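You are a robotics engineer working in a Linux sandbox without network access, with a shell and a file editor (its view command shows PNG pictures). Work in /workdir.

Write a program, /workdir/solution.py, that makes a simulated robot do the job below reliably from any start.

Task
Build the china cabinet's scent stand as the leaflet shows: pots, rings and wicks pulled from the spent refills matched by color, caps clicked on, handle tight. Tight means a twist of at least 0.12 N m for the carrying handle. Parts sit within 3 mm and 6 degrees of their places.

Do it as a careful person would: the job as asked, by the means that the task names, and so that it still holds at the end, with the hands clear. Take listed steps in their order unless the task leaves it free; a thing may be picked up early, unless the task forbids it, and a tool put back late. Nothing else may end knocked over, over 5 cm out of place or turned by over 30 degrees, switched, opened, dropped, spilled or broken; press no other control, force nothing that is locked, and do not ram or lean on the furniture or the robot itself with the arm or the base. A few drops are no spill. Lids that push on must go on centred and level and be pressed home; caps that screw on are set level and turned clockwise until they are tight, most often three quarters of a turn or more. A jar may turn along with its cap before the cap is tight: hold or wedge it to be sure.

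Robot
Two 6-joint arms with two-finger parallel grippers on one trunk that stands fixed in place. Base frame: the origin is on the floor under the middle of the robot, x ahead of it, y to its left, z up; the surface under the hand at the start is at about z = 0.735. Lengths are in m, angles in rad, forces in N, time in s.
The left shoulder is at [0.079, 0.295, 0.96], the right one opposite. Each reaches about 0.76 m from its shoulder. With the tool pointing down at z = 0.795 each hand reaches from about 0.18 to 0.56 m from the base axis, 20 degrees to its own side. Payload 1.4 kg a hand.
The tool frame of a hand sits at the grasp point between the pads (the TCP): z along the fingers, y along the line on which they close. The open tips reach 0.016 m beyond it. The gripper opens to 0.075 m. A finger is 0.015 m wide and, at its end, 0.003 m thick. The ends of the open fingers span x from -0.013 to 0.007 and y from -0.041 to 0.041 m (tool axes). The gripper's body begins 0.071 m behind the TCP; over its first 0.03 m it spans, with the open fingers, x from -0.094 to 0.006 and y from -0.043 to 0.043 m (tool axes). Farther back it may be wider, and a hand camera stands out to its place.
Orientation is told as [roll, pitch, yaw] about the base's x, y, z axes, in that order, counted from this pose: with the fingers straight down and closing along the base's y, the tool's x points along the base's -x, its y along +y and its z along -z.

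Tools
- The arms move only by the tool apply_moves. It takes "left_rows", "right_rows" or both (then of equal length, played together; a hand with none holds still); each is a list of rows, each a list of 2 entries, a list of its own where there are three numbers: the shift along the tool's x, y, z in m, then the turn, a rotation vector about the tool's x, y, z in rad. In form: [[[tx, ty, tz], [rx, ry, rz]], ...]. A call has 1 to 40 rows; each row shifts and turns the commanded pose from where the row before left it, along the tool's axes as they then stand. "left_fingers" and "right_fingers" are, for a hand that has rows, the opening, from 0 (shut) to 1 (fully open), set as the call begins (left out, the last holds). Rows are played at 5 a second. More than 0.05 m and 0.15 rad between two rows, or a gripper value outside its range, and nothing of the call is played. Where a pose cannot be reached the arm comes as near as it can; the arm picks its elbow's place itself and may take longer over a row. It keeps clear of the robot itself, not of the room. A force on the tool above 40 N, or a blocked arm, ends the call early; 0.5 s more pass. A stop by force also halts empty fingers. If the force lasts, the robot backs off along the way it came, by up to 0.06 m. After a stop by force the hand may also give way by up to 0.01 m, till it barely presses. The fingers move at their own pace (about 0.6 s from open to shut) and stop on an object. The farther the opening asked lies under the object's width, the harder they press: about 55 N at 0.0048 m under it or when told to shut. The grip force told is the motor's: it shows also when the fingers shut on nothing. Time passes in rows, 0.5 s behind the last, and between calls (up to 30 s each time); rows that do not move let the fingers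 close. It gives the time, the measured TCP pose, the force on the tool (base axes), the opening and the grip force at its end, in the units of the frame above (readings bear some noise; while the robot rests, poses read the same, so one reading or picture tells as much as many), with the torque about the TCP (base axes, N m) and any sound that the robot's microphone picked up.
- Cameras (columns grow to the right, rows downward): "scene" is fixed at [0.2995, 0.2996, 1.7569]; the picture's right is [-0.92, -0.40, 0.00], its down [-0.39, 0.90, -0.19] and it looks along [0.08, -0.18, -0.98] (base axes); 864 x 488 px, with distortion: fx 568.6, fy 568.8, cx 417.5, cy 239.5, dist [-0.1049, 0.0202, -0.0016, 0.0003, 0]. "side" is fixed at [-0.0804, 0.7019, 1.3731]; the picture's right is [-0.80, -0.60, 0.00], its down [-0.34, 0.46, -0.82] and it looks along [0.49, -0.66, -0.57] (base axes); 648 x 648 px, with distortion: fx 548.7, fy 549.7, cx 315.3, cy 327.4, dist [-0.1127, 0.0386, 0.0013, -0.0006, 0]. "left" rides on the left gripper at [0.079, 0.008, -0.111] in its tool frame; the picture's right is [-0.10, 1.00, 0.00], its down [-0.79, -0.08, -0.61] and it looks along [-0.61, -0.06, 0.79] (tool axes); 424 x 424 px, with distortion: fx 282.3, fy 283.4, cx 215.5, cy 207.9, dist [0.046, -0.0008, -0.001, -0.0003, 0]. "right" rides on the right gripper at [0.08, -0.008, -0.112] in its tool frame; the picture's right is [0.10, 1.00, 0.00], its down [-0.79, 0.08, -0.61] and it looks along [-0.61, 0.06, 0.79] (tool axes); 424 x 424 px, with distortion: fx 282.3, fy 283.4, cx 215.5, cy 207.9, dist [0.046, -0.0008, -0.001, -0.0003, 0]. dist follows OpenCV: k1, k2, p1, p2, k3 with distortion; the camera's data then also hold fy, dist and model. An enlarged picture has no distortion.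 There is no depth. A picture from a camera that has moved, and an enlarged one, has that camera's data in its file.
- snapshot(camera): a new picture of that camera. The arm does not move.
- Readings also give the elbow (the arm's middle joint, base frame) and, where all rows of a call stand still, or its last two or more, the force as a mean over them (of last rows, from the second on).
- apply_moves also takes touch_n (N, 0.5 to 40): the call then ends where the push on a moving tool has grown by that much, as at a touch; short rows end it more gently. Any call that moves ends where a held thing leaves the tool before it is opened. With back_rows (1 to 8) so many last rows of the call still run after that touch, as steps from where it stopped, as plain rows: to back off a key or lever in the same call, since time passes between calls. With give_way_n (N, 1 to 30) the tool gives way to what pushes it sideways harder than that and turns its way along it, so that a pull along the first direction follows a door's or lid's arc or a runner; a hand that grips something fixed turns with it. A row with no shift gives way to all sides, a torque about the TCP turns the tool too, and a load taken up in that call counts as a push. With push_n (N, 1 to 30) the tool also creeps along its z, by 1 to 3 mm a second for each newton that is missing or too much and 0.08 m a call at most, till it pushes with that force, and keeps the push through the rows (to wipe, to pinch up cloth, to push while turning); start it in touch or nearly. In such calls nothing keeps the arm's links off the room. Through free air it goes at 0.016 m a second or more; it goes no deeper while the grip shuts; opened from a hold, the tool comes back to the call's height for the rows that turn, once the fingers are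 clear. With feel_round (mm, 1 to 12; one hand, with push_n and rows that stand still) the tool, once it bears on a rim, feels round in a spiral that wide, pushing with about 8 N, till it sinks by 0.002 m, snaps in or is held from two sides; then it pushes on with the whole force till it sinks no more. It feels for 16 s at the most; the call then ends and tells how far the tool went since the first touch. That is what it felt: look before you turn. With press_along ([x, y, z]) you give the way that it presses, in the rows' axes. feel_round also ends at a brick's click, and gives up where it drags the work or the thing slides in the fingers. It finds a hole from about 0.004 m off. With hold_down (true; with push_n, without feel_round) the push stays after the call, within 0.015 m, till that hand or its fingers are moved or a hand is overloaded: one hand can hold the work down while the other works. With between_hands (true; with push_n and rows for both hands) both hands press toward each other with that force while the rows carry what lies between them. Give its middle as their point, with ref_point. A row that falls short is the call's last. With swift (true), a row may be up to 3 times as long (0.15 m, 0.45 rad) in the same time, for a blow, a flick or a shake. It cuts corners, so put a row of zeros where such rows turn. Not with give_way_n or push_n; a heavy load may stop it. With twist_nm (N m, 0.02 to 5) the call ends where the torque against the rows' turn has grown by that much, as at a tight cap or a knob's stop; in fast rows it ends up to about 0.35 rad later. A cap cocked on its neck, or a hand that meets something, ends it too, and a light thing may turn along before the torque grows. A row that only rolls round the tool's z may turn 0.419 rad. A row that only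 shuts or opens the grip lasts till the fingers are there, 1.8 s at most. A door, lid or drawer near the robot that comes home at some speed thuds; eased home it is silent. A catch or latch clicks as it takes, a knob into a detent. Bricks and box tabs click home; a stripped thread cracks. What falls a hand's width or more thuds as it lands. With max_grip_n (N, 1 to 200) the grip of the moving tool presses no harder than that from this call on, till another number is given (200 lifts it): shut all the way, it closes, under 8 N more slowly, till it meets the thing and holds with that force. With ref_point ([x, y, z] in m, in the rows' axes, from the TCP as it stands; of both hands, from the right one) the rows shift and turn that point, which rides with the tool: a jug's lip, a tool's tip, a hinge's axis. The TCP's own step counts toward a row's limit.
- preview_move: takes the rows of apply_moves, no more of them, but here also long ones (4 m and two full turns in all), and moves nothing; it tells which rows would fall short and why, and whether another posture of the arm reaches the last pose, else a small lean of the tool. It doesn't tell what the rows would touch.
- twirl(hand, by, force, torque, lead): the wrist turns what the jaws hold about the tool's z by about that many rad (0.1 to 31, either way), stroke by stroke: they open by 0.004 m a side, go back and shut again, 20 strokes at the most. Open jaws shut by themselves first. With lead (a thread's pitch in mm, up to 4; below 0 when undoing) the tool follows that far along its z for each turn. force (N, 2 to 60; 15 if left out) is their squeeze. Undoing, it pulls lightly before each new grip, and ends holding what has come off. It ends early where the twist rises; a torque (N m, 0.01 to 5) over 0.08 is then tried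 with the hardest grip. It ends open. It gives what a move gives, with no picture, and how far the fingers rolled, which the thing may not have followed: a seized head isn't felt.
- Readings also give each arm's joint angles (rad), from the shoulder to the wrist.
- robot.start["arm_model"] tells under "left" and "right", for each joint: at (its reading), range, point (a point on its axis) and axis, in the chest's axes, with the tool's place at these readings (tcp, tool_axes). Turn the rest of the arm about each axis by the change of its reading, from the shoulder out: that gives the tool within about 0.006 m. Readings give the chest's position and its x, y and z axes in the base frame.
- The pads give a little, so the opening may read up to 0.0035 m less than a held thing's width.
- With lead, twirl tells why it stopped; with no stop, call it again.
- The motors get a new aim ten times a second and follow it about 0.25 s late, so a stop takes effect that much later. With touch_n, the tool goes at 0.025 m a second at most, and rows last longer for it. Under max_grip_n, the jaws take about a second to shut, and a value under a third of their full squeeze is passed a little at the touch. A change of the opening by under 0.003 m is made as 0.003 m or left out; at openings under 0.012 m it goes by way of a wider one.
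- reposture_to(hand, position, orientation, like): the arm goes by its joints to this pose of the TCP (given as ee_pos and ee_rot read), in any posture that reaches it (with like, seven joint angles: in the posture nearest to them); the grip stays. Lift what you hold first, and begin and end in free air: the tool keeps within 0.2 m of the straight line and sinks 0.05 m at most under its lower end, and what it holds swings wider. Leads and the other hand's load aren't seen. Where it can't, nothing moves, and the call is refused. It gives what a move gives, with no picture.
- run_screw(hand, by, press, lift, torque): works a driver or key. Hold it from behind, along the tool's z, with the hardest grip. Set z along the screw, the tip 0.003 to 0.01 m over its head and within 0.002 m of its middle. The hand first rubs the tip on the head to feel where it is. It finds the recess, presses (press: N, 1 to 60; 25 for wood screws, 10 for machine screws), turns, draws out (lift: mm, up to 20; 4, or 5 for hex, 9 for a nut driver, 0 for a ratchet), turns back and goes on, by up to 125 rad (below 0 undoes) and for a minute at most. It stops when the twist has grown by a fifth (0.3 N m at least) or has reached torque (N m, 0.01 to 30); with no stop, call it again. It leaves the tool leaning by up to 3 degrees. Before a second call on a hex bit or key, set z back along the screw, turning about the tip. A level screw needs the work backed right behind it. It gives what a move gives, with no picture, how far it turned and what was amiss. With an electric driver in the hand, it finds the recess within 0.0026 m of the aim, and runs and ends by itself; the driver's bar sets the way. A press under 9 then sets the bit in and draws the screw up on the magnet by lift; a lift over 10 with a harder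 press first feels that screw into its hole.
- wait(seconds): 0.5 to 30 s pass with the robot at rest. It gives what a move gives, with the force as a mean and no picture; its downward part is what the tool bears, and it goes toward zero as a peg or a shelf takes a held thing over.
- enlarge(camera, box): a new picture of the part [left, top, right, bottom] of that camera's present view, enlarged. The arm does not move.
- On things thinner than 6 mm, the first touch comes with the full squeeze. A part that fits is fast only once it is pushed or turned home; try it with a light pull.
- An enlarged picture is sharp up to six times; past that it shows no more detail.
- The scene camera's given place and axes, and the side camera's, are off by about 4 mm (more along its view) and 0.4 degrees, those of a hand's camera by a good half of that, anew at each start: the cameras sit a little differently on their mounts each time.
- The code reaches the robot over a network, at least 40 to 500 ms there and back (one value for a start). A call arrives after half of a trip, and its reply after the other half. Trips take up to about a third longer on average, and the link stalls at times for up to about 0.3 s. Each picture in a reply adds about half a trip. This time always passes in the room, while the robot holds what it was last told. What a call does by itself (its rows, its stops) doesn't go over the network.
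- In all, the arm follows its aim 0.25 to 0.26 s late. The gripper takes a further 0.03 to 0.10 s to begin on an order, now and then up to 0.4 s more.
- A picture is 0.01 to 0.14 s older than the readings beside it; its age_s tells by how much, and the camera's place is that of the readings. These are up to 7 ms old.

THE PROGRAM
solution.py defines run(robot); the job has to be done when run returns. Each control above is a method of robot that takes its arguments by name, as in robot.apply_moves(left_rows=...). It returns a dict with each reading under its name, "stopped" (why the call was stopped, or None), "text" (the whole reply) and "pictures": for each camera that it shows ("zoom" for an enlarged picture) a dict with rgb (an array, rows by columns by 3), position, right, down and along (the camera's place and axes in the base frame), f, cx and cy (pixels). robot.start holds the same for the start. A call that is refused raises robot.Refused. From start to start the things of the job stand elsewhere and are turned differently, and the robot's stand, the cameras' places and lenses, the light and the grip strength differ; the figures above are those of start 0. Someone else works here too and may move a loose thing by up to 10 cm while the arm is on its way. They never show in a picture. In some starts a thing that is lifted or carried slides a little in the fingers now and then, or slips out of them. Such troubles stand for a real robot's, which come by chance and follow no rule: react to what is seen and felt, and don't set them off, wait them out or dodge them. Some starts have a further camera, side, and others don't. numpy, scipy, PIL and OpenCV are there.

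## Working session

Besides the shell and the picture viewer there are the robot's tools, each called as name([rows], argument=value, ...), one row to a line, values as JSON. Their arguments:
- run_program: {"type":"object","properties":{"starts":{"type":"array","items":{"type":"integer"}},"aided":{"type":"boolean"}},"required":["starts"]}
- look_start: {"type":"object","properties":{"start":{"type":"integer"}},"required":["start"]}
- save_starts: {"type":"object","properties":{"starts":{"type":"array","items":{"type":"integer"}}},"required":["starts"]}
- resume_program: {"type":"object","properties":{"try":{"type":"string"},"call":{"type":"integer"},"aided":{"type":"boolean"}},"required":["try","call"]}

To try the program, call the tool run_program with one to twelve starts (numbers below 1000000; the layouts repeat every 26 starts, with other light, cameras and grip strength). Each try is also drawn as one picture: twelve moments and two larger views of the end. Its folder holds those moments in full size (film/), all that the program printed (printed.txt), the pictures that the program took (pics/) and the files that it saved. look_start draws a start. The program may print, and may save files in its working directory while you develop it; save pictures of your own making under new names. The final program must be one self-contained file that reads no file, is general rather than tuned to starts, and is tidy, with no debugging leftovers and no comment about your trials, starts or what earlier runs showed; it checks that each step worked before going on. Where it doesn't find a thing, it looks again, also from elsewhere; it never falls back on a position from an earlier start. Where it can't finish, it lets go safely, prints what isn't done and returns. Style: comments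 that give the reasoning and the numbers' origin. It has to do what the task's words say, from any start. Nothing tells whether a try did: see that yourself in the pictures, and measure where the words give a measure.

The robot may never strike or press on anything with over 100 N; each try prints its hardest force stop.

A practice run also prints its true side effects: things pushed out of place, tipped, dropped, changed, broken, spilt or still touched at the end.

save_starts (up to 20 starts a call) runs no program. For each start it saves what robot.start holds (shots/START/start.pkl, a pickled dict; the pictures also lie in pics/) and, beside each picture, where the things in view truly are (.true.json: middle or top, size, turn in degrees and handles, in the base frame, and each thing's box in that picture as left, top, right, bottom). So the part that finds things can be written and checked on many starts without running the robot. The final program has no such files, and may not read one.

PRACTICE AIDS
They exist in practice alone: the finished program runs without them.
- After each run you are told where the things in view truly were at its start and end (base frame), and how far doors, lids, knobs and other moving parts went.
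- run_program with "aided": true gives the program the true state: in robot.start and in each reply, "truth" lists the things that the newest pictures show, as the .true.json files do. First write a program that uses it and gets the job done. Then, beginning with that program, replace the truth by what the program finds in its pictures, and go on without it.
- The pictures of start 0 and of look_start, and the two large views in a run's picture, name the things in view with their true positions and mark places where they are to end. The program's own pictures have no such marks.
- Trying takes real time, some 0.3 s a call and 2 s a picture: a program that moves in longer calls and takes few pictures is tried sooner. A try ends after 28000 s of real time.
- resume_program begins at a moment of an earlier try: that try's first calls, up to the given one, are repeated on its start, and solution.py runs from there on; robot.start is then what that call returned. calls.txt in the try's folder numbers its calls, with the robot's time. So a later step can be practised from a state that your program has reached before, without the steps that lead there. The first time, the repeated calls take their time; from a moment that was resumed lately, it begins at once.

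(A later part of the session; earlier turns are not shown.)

```bash
cd /workdir && cat src/c_room.py src/d_arm.py
```

```text
# ------------------------------------------------------------------ clearances
# The room is a cloud of surface points; a hand is a few convex pieces.

BEVELS = unit([d for d in np.ndindex(3, 3, 3) if d != (1, 1, 1)] - np.ones(3))


class Convex:
    def __init__(self, corners):
        self.corners = np.array(corners, float) * MM
        facets = np.unique(ConvexHull(self.corners).equations[:, :3].round(3), axis=0)
        self.normals = np.vstack([unit(facets), BEVELS])
        self.extent = (self.corners @ self.normals.T).max(0)
        # Points on its skin, about 1 cm apart, for when it is the obstacle.
        grid = np.stack(np.meshgrid(*[np.linspace(a, b, int((b - a) / 0.01) + 2) for a, b in
                                      zip(self.corners.min(0), self.corners.max(0))]), -1).reshape(-1, 3)
        self.skin = np.vstack([self.corners, grid[np.abs(self.distance(grid) + 0.002) < 0.005]])

    def distance(self, points):
        """Never more than the true distance; negative inside."""
        return (points @ self.normals.T - self.extent).max(-1)

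    def hides(self, eye, points, margin):
        """Which lines from the eye to the points pass through it."""
        slope, room = (points - eye) @ self.normals.T + 1e-12, self.extent + margin - self.normals @ eye
        cut = room / slope
        return np.where(slope < 0, cut, 0).max(1) < np.minimum(np.where(slope > 0, cut, 1).min(1), 1)


def block(xs, ys, zs):
    return [(x, y, z) for x in xs for y in ys for z in zs]


def drum(x, radius, zs):
    return [(x + radius * e[0], radius * e[1], z) for e in spokes(8) for z in zs]


# Tool frame, mm. A finger's y counts outward from its pad.
FINGER = [Convex(block((-6, 6.5), (0, 3.5), [16]) + block((-26, 6.5), (0, 8), [-12])),
          Convex(block((-26, 6.5), (0, 8), [-12]) + block((-50, 6.5), (0, 20), [-42])),
          Convex(block((-50, 6.5), (0, 20), [-42]) + block((-88, 6.5), (0, 27), (-58, -71)))]
HOUSING = [Convex(block((-94, 6.5), (-46, 46), (-68, -88))),
           Convex(drum(-44, 33, (-88, -198)) + block([-90], (-20, 20), (-88, -112))),
           Convex(block((-15, 80), (-12, 12), (-119, -132))),
           Convex(block((73, 101), (-20, 20), (-105, -136)))]


FINGER_CORNERS = np.unique(np.vstack([c.corners for c in FINGER]), axis=0)
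HOUSING_CORNERS = np.vstack([c.corners for c in HOUSING])
LINK_RADIUS = 0.042
DECK = Convex(block((-150, 165), (-435, 435), (700, 828)))  # the robot's own, triangulated in two cameras


def whole_hand(finger, housing, opening):
    finger = finger + [0, opening / 2, 0]
    return np.vstack([finger, finger * [1, -1, 1], housing])


def link_points(base, q):
    """Points along the upper arm, the forearm, the wrist and the wrist's motor."""
    _, points, axes = forward(base, q)
    knots = np.vstack([points[1:5], points[4] - 0.065 * axes[4]])
    return np.vstack([np.linspace(a, b, n) for a, b, n in zip(knots, knots[1:], (8, 8, 3, 3))])


class Thing:
    """A part; its frame has its origin at the foot and z along its axis."""

    def __init__(self, solid, pose, colour=None):
        self.solid, self.pose, self.colour = solid, pose, colour
        self.home = None  # where a refill has to stand again

    def __str__(self):
        return f"{self.colour or ''} {self.solid.name}".strip()

    @property
    def middle(self):
        return self.pose(UP * self.solid.height / 2)

    @property
    def upright(self):
        return self.pose.z[2] > 0.9


class Room:
    def __init__(self):
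        self.stand = self.mat = self.leaflet = None
        self.loose, self.built = [], []  # things on the table, and on the stand
        self.tight = False  # the handle
        # Things whose place is not known; at first, all that the leaflet lists.
        self.missing = [Thing(solid, None, colour) for solid in (POT, REFILL) for colour in HUES]
        self.missing += [Thing(solid, None) for solid in (CAP, CAP, CAP, CAP, HANDLE)]

    @property
    def things(self):
        return self.loose + self.built

    def placed(self, solid, colour=None):
        return next((t for t in self.built if t.solid is solid and t.colour == colour), None)

    def move_stand(self, pose):
        for thing in self.built:
            thing.pose = pose @ self.stand.inv() @ thing.pose
        self.stand = pose

    def ring(self, colour):
        return self.stand @ Pose(np.r_[RING_CORNERS[colour], 0] * RING_OUT)

    def ground(self, points, margin=0.0):
        """Height of the table, the mat or the rings under the points."""
        def over(pose, half):
            return (np.abs(pose.inv()(points)[..., :2]) < half + margin).all(-1)

        return np.where(over(self.stand, PLATE_HALF), PLATE_Z + RING_TOP,
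                        np.where(over(self.mat, MAT_HALF), MAT_Z, TABLE_Z))


class Space:
    """What one arm has to keep clear of."""

    FAR = 0.03  # gaps are not told apart beyond this

    def __init__(self, room, arm, without=(), other=True):
        self.room, self.arm = room, arm
        cloud = [t.pose(t.solid.skin) for t in room.things if t not in without]
        cloud += [room.stand(STUD.skin)] + ([room.leaflet(LEAFLET_SKIN)] if room.leaflet else [])
        self.cloud = np.vstack(cloud + ([arm.other.skin()] if other else []))

    def gap(self, q, tool, opening, load=None, grazing=1):
        """The least distance from the arm, and from a load (solid, pose in the tool), to anything.
        The fingers' height over the ground counts `grazing` times."""
        local = tool.inv()(self.cloud)
        near = local[(np.abs(local - [0, 0, -0.09]) < [0.135, opening / 2 + 0.075, 0.135]).all(1)]
        folded = np.c_[near[:, 0], np.abs(near[:, 1]) - opening / 2, near[:, 2]]
        corners = tool(whole_hand(FINGER_CORNERS, HOUSING_CORNERS, opening))
        links = link_points(self.arm.base, q)[5:]
        high = self.cloud[self.cloud[:, 2] > links[:, 2].min() - LINK_RADIUS - self.FAR]
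        gaps = [c.distance(folded) for c in FINGER] + [c.distance(near) for c in HOUSING]
        heights = corners[:, 2] - self.room.ground(corners, 0.005)
        heights[:2 * len(FINGER_CORNERS)] *= grazing
        gaps += [heights, DECK.distance(corners),
                 cdist(links, high) - LINK_RADIUS, links[:, 2] - PLATE_Z - LINK_RADIUS]
        if load:
            solid, held = load
            skin = (tool @ held)(solid.skin[::3])
            gaps += [solid.distance(held.inv()(local)), skin[:, 2] - self.room.ground(skin, 0.005), DECK.distance(skin)]
        return min(g.min(initial=self.FAR) for g in gaps)

    def route(self, start, goal, opening, load):
        """A clear way between two postures, as joint angles close together: the straight one,
        else one that swings up or in at either end. None if there is none."""
        def gap(q):
            return self.gap(q, self.arm.true_at(q), opening, load)

        ends = [min(gap(q) - MM, 0.02) for q in (start, goal)]
        chance = np.random.default_rng(0)
        for trial in range(150):
            size = min(0.12 * trial, 0.45)
            detour = size * (np.array([0, -0.9, 0.3, 0.2, 0, 0])
                             + chance.normal(size=(2, 6)) * min(trial / 12, 1) * [0.5, 0.5, 0.8, 0.8, 0.4, 0.4])
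            knots = np.clip([start, start + detour[0], goal + detour[1], goal], Q_LOW, Q_HIGH)
            knots[0] = start
            for _ in range(2):  # cut the corners, as the arm will
                inner = np.stack([0.8 * knots[:-1] + 0.2 * knots[1:], 0.2 * knots[:-1] + 0.8 * knots[1:]], 1)
                knots = np.vstack([start, inner.reshape(-1, 6), goal])
            travelled = np.r_[0, np.cumsum(np.abs(np.diff(knots, axis=0)) @ JOINT_SWEEP + 1e-9)]
            at = np.linspace(0, travelled[-1], int(travelled[-1] / 0.02) + 2)
            way = np.stack([np.interp(at, travelled, column) for column in knots.T], 1)
            # The gap asked for grows from what the ends have to 2 cm.
            wanted = np.minimum(np.minimum(ends[0] + 0.12 * at, ends[1] + 0.12 * at[::-1]), 0.02 if trial < 80 else 0.01)
            if all(gap(way[i]) >= wanted[i] for i in chance.permutation(len(way))):
                return way
        return None
# ------------------------------------------------------------------- the arms

FULL_OPENING = 0.075
# What the readings miss, as 16 numbers: six joint offsets, the sag of four joints (rad per
# N m of their load), a shift of the whole arm, and a turn of the camera on its mount.
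ERROR_MEAN = np.r_[np.zeros(6), 0.0005, 0.003, 0.002, 0.0005, np.zeros(6)]
ERROR_SPREAD = np.r_[np.array([1, 1, 1.2, 2.5, 2.5, 3]) * DEG, 0.0007, 0.0012, 0.002, 0.0015,
                     [8 * MM] * 3, [0.25 * DEG] * 3]
UNEXPLAINED = spreads(0.7 * MM, 0.15 * DEG)  # what that model leaves over
LINK_WEIGHTS = np.array([15, 10, 5, 4, 7.0])  # N; rough ones do, the sag figures take up their scale
STIFFNESS = np.array([80, 80, 80, 10, 10, 10.0])


class Trouble(Exception):
    """A step did not go as planned."""


class Arm:
    """One arm: its readings, where it truly is, and its moves. Poses are true ones unless
    they are called `read` or `aim` (the commanded pose)."""

    def __init__(self, robot, name):
        self.robot, self.name, self.other = robot, name, None
        self.side = 1 if name == "left" else -1
        self.base = np.array(robot.start["arm_model"][name]["point"][0]) * [1, 1, 0] + robot.start["chest position"]
        # Out to its own side: clear of the other arm and of the scene camera's view.
        self.rest = np.array([1.0 * self.side, -0.25, 2.1, 1.2, 0, 0])
        self.errors, self.covariance = ERROR_MEAN.copy(), np.diag(ERROR_SPREAD ** 2)
        self.local = np.zeros(6)  # what the last picture showed beyond those errors
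        self.thing = self.held = self.errand = None  # what it holds, that thing's pose in the tool, and what for
        self.grey = None  # the mat as its camera shows it
        self.take(robot.start)
        self.aim = self.read
        self.wide = View(robot.start["pictures"][name])
        self.mount = self.read.inv() @ self.wide.pose

    def take(self, reply):
        name, sign = self.name, -self.side
        self.read = Pose(reply[name + "_ee_pos"],
                         Rotation.from_euler("xyz", reply[name + "_ee_rot"]).as_matrix() @ FINGERS_DOWN)
        j = reply[name + "_joint angles"]
        self.q = np.array([sign * j[0], j[1], j[3], j[4], sign * (j[5] - np.pi / 2), sign * j[6]])
        self.force = np.array(reply[name + "_wrist_force"])
        self.torque = np.array(reply[name + "_ft_torque"])
        self.width, self.reply = reply[name + "_width"], reply

    def call(self, control, **arguments):
        try:
            reply = getattr(self.robot, control)(**arguments)
        except self.robot.Refused as refusal:
            raise Trouble(f"{control} was refused: {refusal}")
        self.take(reply)
        self.other.take(reply)
        return reply

    # ---- where the hand truly is

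    def loads(self, q):
        """The torque of the arm's weight on each joint."""
        tool, points, axes = forward(self.base, q)
        centres = np.vstack([(points[1:4] + points[2:5]) / 2, points[4], points[4] + 0.07 * tool.z])
        beyond = np.triu(np.ones((4, 5))) * LINK_WEIGHTS
        moments = beyond @ centres - beyond.sum(1)[:, None] * points[1:5]
        return (cross(moments, -UP) * axes[1:5]).sum(1)

    def joint_errors(self, q):
        return self.errors[:6] + np.r_[0, self.errors[6:10] * self.loads(q), 0]

    def true_at(self, q):
        return forward(self.base + self.errors[10:13], q + self.joint_errors(q))[0]

    @property
    def modelled(self):
        return self.read.moved(self.true_at(self.q).since(forward(self.base, self.q)[0]), self.read.p)

    @property
    def pose(self):
        pose = self.modelled
        return pose.moved(self.local, pose.p)

    @property
    def camera(self):
        """The camera in the tool frame."""
        return Pose(R=turn(self.errors[13:])) @ self.mount

    @property
    def load(self):
        return self.thing and (self.thing.solid, self.held)

    @property
    def parked(self):
        return np.abs(self.q - self.rest)[:3].max() < 0.15

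    @property
    def lost(self):
        return self.thing is not None and self.width < 0.002

    def joints_for(self, target, reserve=0.0):
        """Joint readings at which the hand truly is at the target, or None."""
        q = inverse(self.base + self.errors[10:13], target)
        if q[2] < FOREARM_BEND + 1.01 * LEAST_BEND or (q < Q_LOW - 0.2).any() or (q > Q_HIGH + 0.2).any():
            return None
        q = q - self.joint_errors(q)
        return q if (q >= Q_LOW + reserve).all() and (q <= Q_HIGH - reserve).all() else None

    def skin(self):
        """Points on the arm and its load."""
        tool = self.pose
        hand = whole_hand(*(np.vstack([c.skin for c in part]) for part in (FINGER, HOUSING)), self.width)
        links = (link_points(self.base, self.q)[:, None] + LINK_RADIUS * BEVELS).reshape(-1, 3)
        return np.vstack([tool(hand), links] + ([(tool @ self.held)(self.thing.solid.skin)] if self.thing else []))

    def look(self, points=None, least=72):
        """A picture of the hand's camera, enlarged round the points if there are any."""
        pose = self.pose @ self.camera
        if points is None:
            return View(self.robot.snapshot(camera=self.name)["pictures"][self.name], pose)
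        box = self.wide.placed(pose).box_round(points, least)
        return View(self.robot.enlarge(camera=self.name, box=box)["pictures"]["zoom"], pose)

    def hides(self, view, points, margin=MM):
        """Which points this hand hides in a view."""
        to_tool = self.pose.inv()
        eye, points = to_tool(view.pose.p), to_tool(points)
        hidden = [c.hides(eye, points, margin) for c in HOUSING[:2]]
        for side in (-1, 1):
            mirror, pad = np.array([1, side, 1]), np.array([0, self.width / 2, 0])
            hidden += [c.hides(eye * mirror - pad, points * mirror - pad, margin) for c in FINGER]
        return np.any(hidden, 0)

    def find_fingers(self, views):
        """Corrects the camera's place on the hand. In the mean of several pictures the room
        blurs away and the open fingers stay sharp."""
        mean = self.wide.placed(self.mount)
        mean.smooth = np.mean([v.smooth for v in views], 0)
        fit = Fit(mean, finger_edges, Pose(), spreads(6 * MM, 0.23 * DEG), (12, 8, 5, 3, 2))
        if fit.share > 0.6:
            self.mount = self.mount + -fit.twist[:3]
        return fit.share > 0.6

    def locate(self, view, model, pose, shown=None, start=None):
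        """Finds the hand from a picture of a model whose pose is known, learns from that,
        and returns the view with its camera put right (None if the model wasn't seen)."""
        tool, joints = self.modelled, jacobian(self.base, self.q)
        J = np.hstack([joints, joints[:, 1:5] * self.loads(self.q), np.eye(6)[:, :3], np.vstack([0 * EYE, tool.R])])
        view = view.placed(tool @ self.camera)
        prior = J @ self.covariance @ J.T + UNEXPLAINED
        blur = np.sqrt(np.trace(prior[3:, 3:])) * view.f[0]
        reaches = (12, 8, 5, 3, 2, 2) if blur > 4 else (6, 4, 3, 2)
        fit = Fit(view, model, pose, prior, reaches, tool.p, shown, start and start(view, tool.p))
        if fit.hits < 30 or fit.share < 0.4:
            return None
        # The model seeming to move one way is the hand having moved the other way.
        true = pose @ fit.pose.inv() @ tool
        gain = self.covariance @ J.T @ np.linalg.inv(prior)
        self.errors = self.errors + gain @ true.since(tool)
        self.covariance = self.covariance - gain @ (prior - fit.covariance) @ gain.T
        camera = true @ tool.inv() @ view.pose
        self.local = (camera @ self.camera.inv()).since(self.modelled)
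        return view.placed(camera)

    # ---- moves

    def play(self, aims, opening=None, **options):
        """Plays commanded poses as rows, as far as the joints go; returns the last reply's text."""
        aims = [forward(self.base, np.clip(inverse(self.base, aim), Q_LOW - 0.05, Q_HIGH + 0.05))[0] for aim in aims]
        if opening is not None:
            options[self.name + "_fingers"] = float(np.clip(opening / FULL_OPENING, 0, 1))
        for first in range(0, len(aims), 40):
            poses = [self.aim] + aims[first:first + 40]
            steps = [a.inv() @ b for a, b in zip(poses, poses[1:])]
            rows = [[step.p.tolist(), turn_of(step.R).tolist()] for step in steps]
            reply = self.call("apply_moves", **{self.name + "_rows": rows}, **options)
            self.aim = poses[-1]
            if reply["stopped"] or "out of reach" in reply["text"]:
                self.aim = self.read
                raise Trouble(f"the {self.name} arm stopped: {reply['stopped'] or 'out of reach'}")
            for arm in (self, self.other):
                if arm.lost:
                    raise Trouble(f"the {arm.thing} has slipped from the {arm.name} hand")
        return reply["text"]

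    def line(self, aim, step=0.02):
        """Commanded poses from the present one straight to `aim`, eased at both ends."""
        twist = aim.since(self.aim)
        n = int(np.ceil(max(norm(twist[:3]) / step, norm(twist[3:]) / min(8 * step, 0.09), 1e-6)))
        shares = (1 - np.cos(np.pi * np.arange(1, n + 1) / n)) / 2
        return [self.aim.moved(twist * s, self.aim.p) for s in shares]

    def follow(self, way, pace=1.0):
        """Runs along joint angles at up to 0.2 m/s and 0.65 rad/s."""
        poses = [forward(self.base, q)[0] for q in way]
        steps = np.array([b.since(a) for a, b in zip(poses, poses[1:])])
        rows = np.r_[0, np.cumsum(np.maximum(norm(steps[:, :3]) / 0.04, norm(steps[:, 3:]) / 0.13) / pace + 1e-9)]
        n = int(rows[-1]) + 4
        speeds = np.minimum(np.minimum(np.arange(n) + 1, n - np.arange(n)), 4.0)
        at = np.cumsum(speeds) / speeds.sum() * rows[-1]
        way = np.stack([np.interp(at, rows, column) for column in np.transpose(way)], 1)
        # The command stands a little off the readings; that offset fades along the way.
        offset = self.aim.since(poses[0])
        aims = [forward(self.base, q)[0] for q in way]
        self.play([aim.moved(offset * (1 - (i + 1) / n), aim.p) for i, aim in enumerate(aims)])
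        self.local = np.zeros(6)

    def go(self, target, step=0.02, **options):
        return self.play(self.line(self.aim.moved(target.since(self.pose), self.aim.p), step), **options)

    def shift(self, vector, step=0.02, **options):
        return self.play(self.line(self.aim + vector, step), **options)

    def settle(self, target, within=0.6 * MM, point=ZERO, tries=6):
        """In free air: nudges the command until a point of the tool is at its target.
        Friction leaves about 1 mm after each move, so this may take a few."""
        for _ in range(tries):
            now = self.pose
            miss, twist = target(point) - now(point), target.since(now)[3:]
            if norm(miss * [1, 1, 0.4]) < within and norm(twist) < 0.8 * DEG:
                break
            self.play(self.line(self.aim.moved(np.r_[0.75 * miss, 0.7 * twist], self.aim(point)), 0.004))

    def grip(self, opening, **options):
        return self.play([self.aim], opening, **options)

    def straining(self, rest, force, point):
        """The command under which the soft joints, kept at `rest`, push a point of the tool
        with just this force. Merely aiming deeper would also push sideways and twist."""
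        torques = jacobian(self.base, self.q).T @ np.r_[force, cross(self.read.R @ point, force)]
        strained = forward(self.base, self.q + torques / STIFFNESS)[0]
        return rest.moved(strained.since(forward(self.base, self.q)[0]), rest.p)
```

```bash
cd /workdir && cat src/e_sight.py src/f_plan.py
```

```text
# ---------------------------------------------------------------------- sight

AREA = np.array([[0.17, -0.55], [0.97, 0.65]])  # the part of the table that is searched
YAWS = np.arange(0, 360, 15) * DEG
ON_GROUND = spreads([0.01, 0.01, 1e-5], [1e-5, 1e-5, 0.1])
# The height on a part's axis of what catches the eye (mouth, collar, knob, colour), standing and lying.
EYE_CATCHERS = {POT: (0.06, 0.025), REFILL: (0.061, 0.066), BOTTLE: (0.061, 0.055), HANDLE: (0.12, 0.114),
                CAP: (0.035, 0.021), WICK: (0.08, 0.068)}
LIKELY = 0.58  # parts rate 0.65 to 0.95 from above, other things up to 0.6


def from_above(view, closer=()):
    """A view redrawn at 1 mm a pixel as if its camera looked straight down; the enlarged
    pictures in `closer` add detail. Each has its own exposure, which is evened out."""
    eye, size = view.pose.p, np.round((AREA[1] - AREA[0]) / MM).astype(int)
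    grid = lattice(*(AREA[1, i] - np.arange(size[i]) * MM for i in (0, 1)), [MAT_Z]).reshape(*size, 3)
    coarse, seen = view.sample(view.pixel(grid), view.rgb), view.inside(grid, 1)
    rgb = np.where(seen[..., None], coarse, np.median(view.rgb, (0, 1)).astype(np.uint8))
    for tile in closer:
        within = tile.inside(grid, 1) & seen
        fine = tile.sample(tile.pixel(grid), tile.rgb)[within]
        rgb[within] = np.clip(fine * (coarse[within].mean(0) / fine.mean(0)), 0, 255)
    cy, cx = (AREA[1] - eye[:2]) / MM
    return View(dict(rgb=rgb, position=eye, right=-EYE[1], down=-EYE[0], along=-UP, f=(eye[2] - MAT_Z) / MM, cx=cx, cy=cy))


def grey_of(view, points):
    """The median colour at points of which most are on the bare mat."""
    return np.median(view.sample(view.pixel(points[view.inside(points)])[None])[0], 0)


def lying(solid, point, yaw, at):
    """The pose of a part on its side, with height `at` of its axis over a point on the ground."""
    R = turn(UP * yaw) @ turn([0, np.pi / 2, 0])
    return Pose(point + UP * solid.radius - R[:, 2] * at, R)


def ring_shift(view, stand, pivot, span=40):
    """First guess for a hand not yet calibrated: the turn about the camera that best lays
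    the rings of the model on their colours. 40 px are 8 degrees."""
    steps = np.arange(-span, span + 1, 2.0)
    shifts = np.stack(np.meshgrid(steps, steps), -1).reshape(-1, 2)
    blurred, score = cv2.GaussianBlur(view.smooth, (0, 0), 2.5), 0
    for colour, corner in RING_CORNERS.items():
        hue = np.clip(blurred @ HUES[colour].astype(np.float32), 0, 40)
        for radius, sign in ((0.022, 1), (0.010, -1)):
            uv = view.pixel(stand(np.r_[corner, 0] * RING_OUT + radius * spokes(16) + 0.005 * UP))
            score = score + sign * view.sample(uv[None] + shifts[:, None], hue).sum(1)
    rotation = cross(unit(stand.p - view.pose.p), view.ray(view.pixel(stand.p) + shifts[np.argmax(score)]))
    return np.r_[cross(rotation, pivot - view.pose.p), rotation]


class Eyes:
    def __init__(self, robot, room, arms):
        self.robot, self.room, self.arms = robot, room, arms
        self.latest = None  # the clues of the last close look

    # ---- the whole table

    def overview(self):
        """The scene camera's view from above, made of enlarged tiles of about 1 mm a pixel."""
        wide = View(self.robot.snapshot(camera="scene")["pictures"]["scene"])
        uv = wide.pixel(lattice(*(np.arange(*AREA[:, i], 0.02) for i in (0, 1)), [MAT_Z]))
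        limit = np.array([wide.width, wide.height])
        tile = limit * min(1, 1.1 * wide.f[0] * MM / wide.depth(UP * MAT_Z + [0.45, 0, 0]))
        low, high = np.maximum(uv.min(0), 0), np.minimum(uv.max(0), limit)
        counts = np.ceil((high - low - 0.06 * tile) / (0.94 * tile)).astype(int)
        corners = np.clip(lattice(*(np.linspace(low[i], high[i] - tile[i], counts[i]) for i in (0, 1))), 0, limit - tile)
        boxes = [[int(v) for v in (*c, *(c + tile))] for c in corners if ((uv > c) & (uv < c + tile)).all(1).mean() > 0.03]
        return from_above(wide, [View(self.robot.enlarge(camera="scene", box=box)["pictures"]["zoom"]) for box in boxes])

    def find_fixtures(self, top):
        """The stand by its four rings, the mat round it, and the leaflet behind."""
        room = self.room
        clues = Clues(top, grey_of(top, lattice(np.arange(0.28, 0.58, 0.01), span(0.33, 0.01), [MAT_Z])), 4)

        def find(what, marks, edges, middle, yaws, half):
            shifts = lattice(span(half[0], 0.006), span(half[1], 0.006), [0])
            score, pose = clues.search(marks, [middle.spun(yaw) for yaw in yaws * DEG], shifts)
            fit = Fit(top, edges, pose, ON_GROUND, (6, 4, 3, 2))
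            if score < 0.45 or fit.share < 0.35:
                raise Trouble(f"the {what} is not to be seen")
            return fit.pose

        room.stand = find("stand", stand_marks, stand_edges, Pose([0.45, 0, PLATE_Z]), np.arange(0, 360, 6), (0.2, 0.3))
        room.mat = find("mat", lambda eye: [(1, None, mat_edges(eye))], mat_edges, Pose(flat(room.stand.p) + UP * MAT_Z),
                        span(10, 1), (0.1, 0.2))
        room.leaflet = find("leaflet", leaflet_marks, leaflet_edges, Pose([0.74, 0, TABLE_Z]), span(40, 2), (0.18, 0.35))

    def known(self):
        """Clouds of points on all that is no missing part."""
        room, end, rise = self.room, 1.05 * LEAFLET_HALF * EYE[1], 1.4 * LEAFLET_RISE  # with its title and its prop
        return [room.stand(lattice(*[[-PLATE_HALF, PLATE_HALF]] * 2, [0])),
                room.leaflet([end - 0.005 * EYE[0], -end - 0.005 * EYE[0], rise + end, rise - end]),
                *(t.pose(t.solid.skin) for t in room.things)]

    @staticmethod
    def spots(clues):
        """Pixels that catch the eye, within the arms' reach."""
        catchy, spots = np.maximum(blur(clues.maps[BUSY], 6), 0.6 * blur(clues.maps[TINTED], 2.5)), []
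        while catchy.max() > 0.45:
            v, u = np.unravel_index(catchy.argmax(), catchy.shape)
            cv2.circle(catchy, (int(u), int(v)), 22, 0, -1)
            spots.append((u, v))
        return [uv for uv in spots if norm(np.abs(clues.view.on_plane(uv, MAT_Z)[:2]) - [0.06, 0.3]) < 0.76]

    def match(self, clues, solid, uv, upright):
        """How well a standing or lying part explains a spot, and its pose."""
        at = EYE_CATCHERS[solid][not upright]
        point = clues.view.on_plane(uv, MAT_Z + (at if upright else solid.radius))
        point[2] = self.room.ground(point, 4 * MM)
        poses = [Pose(point)] if upright else [lying(solid, point, yaw, at) for yaw in YAWS]
        return clues.search(solid.marks, poses, lattice(span(0.012, 0.002), span(0.012, 0.002), [0]))

    def find_parts(self, top):
        """Looks for what is missing. Look-alikes are sought together, the easiest first, and
        then shared out by shape, by hue, and by where each was last."""
        room = self.room
        note('top', self, top)
        clues = Clues(top, grey_of(top, room.mat(lattice(span(0.14, 0.01), span(0.38, 0.01), [0]))), 1)
        spots = self.spots(clues)
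        for kinds in ([(POT, True)], [(REFILL, True), (BOTTLE, True)], [(CAP, True), (CAP, False), (HANDLE, True)],
                      [(POT, False), (REFILL, False), (BOTTLE, False), (HANDLE, False), (WICK, False)]):
            wanted, known = [t for t in room.missing if t.solid in dict(kinds)], [top.outline(c) for c in self.known()]
            matches = []
            for uv in spots:
                for solid, upright in kinds:
                    if any(t.solid is solid for t in wanted) and not within(known, uv):
                        # A lying cap passes for a standing one, too; that saves trying every turn at every spot.
                        if upright or solid is not CAP or matches[-1][0] > 0.5:
                            matches.append((*self.match(clues, solid, uv, upright), solid, uv))
            matches.sort(key=lambda match: -match[0])
            rows = []  # for each object, its best match as each wanted thing
            for score, pose, solid, uv in matches:
                if score > LIKELY and not within(known, uv) and not within(known, top.pixel(pose(UP * EYE_CATCHERS[solid][1]))):
                    note('found', solid, score, pose)
                    known.append(top.outline(pose(solid.skin)))
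                    own = [m for m in matches if m[3] == uv or within(known[-1:], m[3])]
                    rows.append([next(m[:2] for m in own if m[2] is t.solid) for t in wanted])
            if rows:
                merits = [[score + self.tint(clues, t.solid, pose, t.colour) - (0.3 * norm(pose.p - t.pose.p) if t.pose else 0)
                           for t, (score, pose) in zip(wanted, row)] for row in rows]
                for i, k in zip(*linear_sum_assignment(merits, maximize=True)):
                    wanted[k].pose = rows[i][k][1]
                    room.missing.remove(wanted[k])
                    room.loose.append(wanted[k])

    @staticmethod
    def tint(clues, solid, pose, colour):
        """How strongly a part's coloured zone shows a hue: about 1 in plain view."""
        points = pose(solid.coloured(pose.inv()(clues.view.pose.p)))
        if not len(points):
            return 0
        chroma = clues.view.sample(clues.view.pixel(points)[None], clues.chroma)[0].mean(0)
        return min(norm(chroma) / 0.3, 1) * (unit(chroma) @ HUES[colour])

    # ---- close looks

    def unhidden(self, arm, but=None):
        """A test for Fit: which points neither a hand nor any other part hides."""
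        parts = [(t.solid, t.pose, t in self.room.built) for t in self.room.things if t is not but]
        parts += [(a.thing.solid, a.pose @ a.held, False) for a in self.arms if a.thing and a.thing is not but]

        def shown(view, points):
            hidden = np.zeros(len(points), bool)
            for hand in self.arms:
                if hand is arm or but and hand.thing is but:
                    hidden |= hand.hides(view, points)
            for solid, pose, landmark in parts:
                margin, gap = (-0.25 * MM, 1.5 * MM) if landmark else (MM, 0)
                hidden |= solid.hides(pose.inv()(view.pose.p), pose.inv()(points), margin, gap)
            return ~hidden

        return shown

    def stand_model(self, eye):
        """The edges of the stand and of the pots that sit in it."""
        pots = [self.room.stand.inv() @ t.pose for t in self.room.built if t.solid is POT]
        return np.vstack([stand_edges(eye)] + [posed_edges(POT.edges(pot.inv()(eye)), pot) for pot in pots])

    def check_stand(self, top):
        """Follows the stand if it has been shifted or turned."""
        fit = Fit(top, self.stand_model, self.room.stand, ON_GROUND, (6, 4, 3, 2), shown=self.unhidden(None))
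        note('check', self, fit)

    def sight_stand(self, arm):
        """Finds the hand from the stand."""
        view = arm.look()
        before = snap(self, arm)
        located = arm.locate(view, self.stand_model, self.room.stand, self.unhidden(arm))
        note('stand', self, arm, view, located, before)
        if located is None:
            raise Trouble("the stand is not where it was")

    def close_look(self, arm, thing, pose, pivot, turns, shifts, spread):
        """Finds a part near a pose: first among turns about the pivot and shifts, then by its edges."""
        solid, shown = thing.solid, self.unhidden(arm, thing)
        reach = np.abs(shifts).max() + 4 * MM
        view = arm.look((pose(solid.skin[::5])[:, None] + reach * BEVELS).reshape(-1, 3))
        clues = self.latest = Clues(view, arm.grey, 3)
        twists = [np.r_[ZERO, rotation] for rotation in turns]
        # Of matches that are about as good, the one nearest to what was expected.
        distance = np.array([[t @ np.linalg.solve(spread, t)] for t in twists])
        distance = distance + (shifts * np.linalg.solve(spread[:3, :3], shifts.T).T).sum(1)
        score, found = clues.search(solid.close_marks, [pose.moved(t, pivot) for t in twists], shifts, shown,
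                                    0.015 * np.minimum(distance, 6))
        start = np.r_[found(pose.inv()(pivot)) - pivot, found.since(pose)[3:]]
        # A mirror's outline is faint, and what it reflects is often taken for it.
        fit = Fit(view, solid.edges, pose, spread, (8, 6, 4, 3, 2), pivot, shown, start, solid not in (CAP, HANDLE))
        note('close', self, arm, view, thing, pose, pivot, turns, shifts, spread, score, found, fit)
        return fit.pose if score > 0.4 and fit.share > 0.25 else None

    def inspect(self, arm, thing, tilt=1 * DEG):
        """Looks at a part before the hand goes in. Its pose is then right as the hand has it."""
        eye = (arm.pose @ arm.camera).p
        ahead = unit(thing.middle - eye)
        across = unit(cross(ahead, UP))
        shifts = lattice(span(0.015, 0.0015), span(0.012, 0.0015), span(0.01, 0.01)) @ [across, cross(across, ahead), ahead]
        rise = 4 * MM if arm.other.thing is thing else 2 * MM
        if thing.upright or arm.other.thing is thing:
            turns, spread = lattice(*[span(tilt, 6 * DEG)] * 2, [0]), spreads([6 * MM, 6 * MM, rise], tilt)
        else:
            turns, spread = lattice([0], [0], YAWS - np.pi), spreads([7 * MM, 7 * MM, rise], [3 * DEG, 3 * DEG, 30 * DEG])
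        pose = self.close_look(arm, thing, thing.pose, thing.middle, turns, shifts, spread)
        if pose is None:
            raise Trouble(f"the {thing} is not where it was")
        thing.pose = pose

    def check_colour(self, thing):
        """From above, a part's colour may have been hidden. The last close look settles it."""
        if thing.solid in (POT, REFILL):
            colour = max(HUES, key=lambda name: self.tint(self.latest, thing.solid, thing.pose, name))
            twin = next((t for t in self.room.loose if t.solid is thing.solid and t.colour == colour), thing)
            thing.colour, twin.colour = twin.colour, thing.colour

    def in_hand(self, arm):
        """Finds how the held part sits. The pads leave it free to slide, and to turn about their line."""
        tool = arm.pose
        shifts = lattice(span(0.0075, 0.0015), [0], span(0.0075, 0.0015)) @ tool.R.T
        turns = span(12 * DEG, 2 * DEG)[:, None] * tool.R[:, 1]
        spread = spreads(np.array([2, 0.5, 2]) * MM, np.array([1.5, 3, 1.5]) * DEG, tool.R)
        pose = self.close_look(arm, arm.thing, tool @ arm.held, tool.p, turns, shifts, spread)
        if pose is not None:
            arm.held = tool.inv() @ pose
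        return pose is not None


# ------------------------------------------------------------------- planning

# Where along its axis a part is taken, how wide it is there, and how much wider the fingers open.
GRIPS = {POT: (0.033, 0.043, 0.018), REFILL: (0.080, 0.007, 0.020), WICK: (0.075, 0.007, 0.020),
         BOTTLE: (0.064, 0.019, 0.018), CAP: (0.021, 0.0315, 0.018), HANDLE: (0.114, 0.0286, 0.020)}
# How far over its seat a part meets the ring, mouth, neck or stud, and from where it is lined up.
ENTRY = {POT: (RING_TOP, 0.03), WICK: (0.052, 0.065), REFILL: (0, 0.065), BOTTLE: (0, 0.03), CAP: (0.009, 0.045),
         HANDLE: (0.008, 0.03)}
STAND_OFF = 0.055  # the hand looks from this far before it goes in, and leaves as far
LIFT = 0.04
SPINS = np.arange(0, 360, 12) * DEG
LEANS = np.array([0, 10, 20, 27, 33, 39, 45, 52, -12, -25, -40]) * DEG  # beyond 52 the camera meets the table
# Costs: 1 is a gap of 6 mm, or a joint at the end of its range.
MOVE, NOTHING = 1.5, (np.inf, None)

# One move of a thing: an arm takes it with `grip` (the tool in the thing's frame) and carries
# it until the tool is at `rest`, or to its seat if that is None. `cost` covers all from there on.
Way = namedtuple("Way", "cost arm grip rest")


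def grip_pose(solid, lean, upright=True):
    """A lean about the closing line keeps the pads flat on the part. On a lying part the hand
    stays far enough back for the fingertips to clear the ground."""
    return Pose(UP * GRIPS[solid][0], hand_down(0, lean)).back(0 if upright else max(0.023 - solid.radius, 0))


def widths_for(solid, grip):
    """The most that the jaws can have between them, and their opening for that. A cap is 15 mm
    longer across its corners than it is wide."""
    width = GRIPS[solid][1] + min(0.03 * abs(grip.R[2, 1]), 0.015)
    return width, width + GRIPS[solid][2]


def cheapest(options, surcharge, least=0.0):
    """The best of (cost, item) pairs, once a surcharge is added that is slow to work out.
    The search ends when no surcharge above `least` could do better."""
    best = NOTHING
    for cost, item in sorted(options, key=lambda option: option[0]):
        if cost + least >= best[0]:
            break
        more, result = surcharge(item)
        if cost + more < best[0]:
            best = cost + more, result
    return best


def narrowness(gap):
    return np.inf if gap < 2 * MM else 2 * (max(0.013 - gap, 0) / 0.01) ** 2


def best_tool(space, options, stations):
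    """The best of (cost, tool pose) pairs. stations(tool) lists the (tool, opening, load)
    that the hand passes through for it; all have to be within reach and clear."""
    reachable = []
    for cost, tool in options:
        slant = abs(tool.R[2, 1])  # fingers that close on a slant roll a lying thing away
        if slant < 0.3 and tool.z[2] < -0.3 and space.arm.joints_for(tool, 0.02) is not None:
            postures = [space.arm.joints_for(station[0], 0.02) for station in stations(tool)]
            if all(q is not None for q in postures):
                reachable.append((cost + 6 * slant ** 2 + max(map(awkwardness, postures)), (tool, postures)))

    def surcharge(item):
        gap = Space.FAR
        for q, station in zip(item[1], stations(item[0])):
            gap = min(gap, space.gap(q, *station, grazing=4))
            if narrowness(gap) == np.inf:
                break
        return narrowness(gap), item[0]

    return cheapest(reachable, surcharge, 0.1)


def plan_pick(space, options, opening):
    return best_tool(space, options, lambda tool: [(tool.back(d), opening, None) for d in (0, 0.02, STAND_OFF)]
                     + [(tool + UP * LIFT, opening, None)])


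def plan_place(space, options, solid, held, hover=0.03):
    width = widths_for(solid, held.inv())[0]
    return best_tool(space, options, lambda tool: [(tool.back(d), width + 0.013, None) for d in (0, 0.02, STAND_OFF)]
                     + [(tool + UP * hover, width, (solid, held))])


def round_axis(pose, grip, spins=SPINS):
    """A grip on a turned part, from every side."""
    return [(0, pose.spun(spin) @ grip) for spin in spins]


class Planner:
    """Works out, backward from its seat, the moves that bring a thing there: it may have
    to be stood up first, and before that to be laid where and how a hand can stand it up."""

    def __init__(self, room, arms, thing):
        self.room, self.thing, self.solid = room, thing, thing.solid
        self.spaces = {arm: Space(room, arm, [thing], other=False) for arm in arms}

    def spots(self, arm):
        """Places on the mat that are clear of everything, each with its cost for an arm."""
        others = np.vstack([t.pose(t.solid.skin[::4]) for t in self.room.things if t is not self.thing])
        spots = self.room.mat(lattice(span(0.12, 0.03), span(0.36, 0.03), [0]))
        spots = spots[self.room.ground(spots, 0.03) == MAT_Z]
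        clear, far = cdist(spots[:, :2], others[:, :2]).min(1), norm((spots - arm.base)[:, :2])
        costs = 10 * np.maximum(0.08 - clear, 0) + 3 * np.abs(far - 0.42)
        return [(costs[i], tuple(spots[i])) for i in np.flatnonzero((clear > 0.04) & (far < 0.62))]

    def take(self, pose, ways):
        """The best of the ways for the thing at a pose, with the tool's pose for the grasp."""
        spins = SPINS
        if pose.z[2] < 0.9:
            spins = np.arctan2(pose.R[2, 1], pose.R[2, 0]) + np.array([-12, 0, 12, 168, 180, 192]) * DEG

        def surcharge(way):
            cost, tool = plan_pick(self.spaces[way.arm], round_axis(pose, way.grip, spins), widths_for(self.solid, way.grip)[1])
            return cost, (way, tool)

        return cheapest([(way.cost, way) for way in ways], surcharge, 0.2)

    def seating(self, seat, grips, without):
        ways = []
        for arm in self.spaces:
            space = Space(self.room, arm, [self.thing, *without], other=False)
            for cost, grip in grips:
                more, _ = plan_place(space, round_axis(seat, grip), self.solid, grip.inv(), ENTRY[self.solid][1])
                ways.append(Way(cost + more, arm, grip, None))
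        return [way for way in ways if way.cost < np.inf]

    def standing(self, later):
        """Ways to stand the thing where one of the later ways can take it. A lying thing is
        taken with the hand leaning one way, and set down with the hand leaning the other."""
        onward = cache(lambda spot: self.take(Pose(spot), later)[0])
        least, ways = min((way.cost for way in later), default=np.inf), []
        for arm, space in self.spaces.items():
            for lean in (10, 27, 42) if self.thing.upright else (46, 52, -40):
                grip = grip_pose(self.solid, lean * DEG, self.thing.upright)

                def surcharge(spot):
                    cost, tool = plan_place(space, round_axis(Pose(spot), grip), self.solid, grip.inv())
                    return cost + (onward(spot) if tool else 0), tool

                cost, rest = cheapest(self.spots(arm), surcharge, least + 1)
                ways.append(Way(MOVE + cost, arm, grip, rest))
        return [way for way in ways if way.cost < np.inf]

    def laying(self, later):
        """The best way to lay a lying thing where a later way can take it or, failing that, just
        nearer. A cap is so nearly a ball that the jaws hold it at any angle to its axis; that lets
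        the arm take it from its own side, at full stretch."""
        solid, height = self.solid, GRIPS[self.solid][0]
        yaw = np.arctan2(*self.thing.pose.z[[1, 0]])
        point = self.thing.pose(UP * height)
        pose = lying(solid, point - UP * solid.radius, yaw, height)
        least = min((way.cost for way in later), default=0)
        onward = cache(lambda spot, i: min(self.take(lying(solid, spot, YAWS[i], height), later)[0] - least, 5))
        grasps = []
        for (arm, space), askew in product(self.spaces.items(), YAWS if solid is CAP else (0, np.pi)):
            tools = [(100 * more, Pose(point, hand_down(yaw + askew, lean * DEG)).back(max(0.0215 - solid.radius, 0) + more))
                     for lean in (10, 24, 32, 38, 43, 47, 50) for more in (0, 0.004)]
            cost, tool = plan_pick(space, tools, widths_for(solid, pose.inv() @ tools[0][1])[1])
            grasps.append((cost + 2 * min(abs(np.sin(askew)), 0.6), (arm, tool)))  # square on, the hold is surest

        def surcharge(grasp):
            arm, tool = grasp
            grip = pose.inv() @ tool

            def there(place):
                spot, i = place
                rest = lying(solid, spot, YAWS[i], height) @ grip
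                cost = plan_place(self.spaces[arm], [(0, rest)], solid, grip.inv())[0]
                return cost + (onward(spot, i) if cost < np.inf else 0), rest

            cost, rest = cheapest([(cost, (spot, i)) for cost, spot in self.spots(arm) for i in range(len(YAWS))], there, 1.5)
            return MOVE + least + cost, (Way(cost, arm, grip, rest), tool)

        return cheapest(grasps, surcharge, MOVE + least + 2.5)

    def first_move(self, seat, leans, without):
        """The way and the grasp to begin with; None if there is none. `leans` lists (cost, lean) for the seat."""
        def seating(upright):
            return self.seating(seat, [(cost, grip_pose(self.solid, lean, upright)) for cost, lean in leans], without)

        ways = seating(self.thing.upright)
        best, least = self.take(self.thing.pose, ways), min((way.cost for way in ways), default=0)
        if best[0] > least + MOVE + 1 and self.solid is not WICK:
            ways = self.standing(seating(True))
            best = min(best, self.take(self.thing.pose, ways), key=lambda option: option[0])
            if best[0] > min((way.cost for way in ways), default=0) + MOVE + 2 and not self.thing.upright:
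                best = min(best, self.laying(ways), key=lambda option: option[0])
        return best[1]
```

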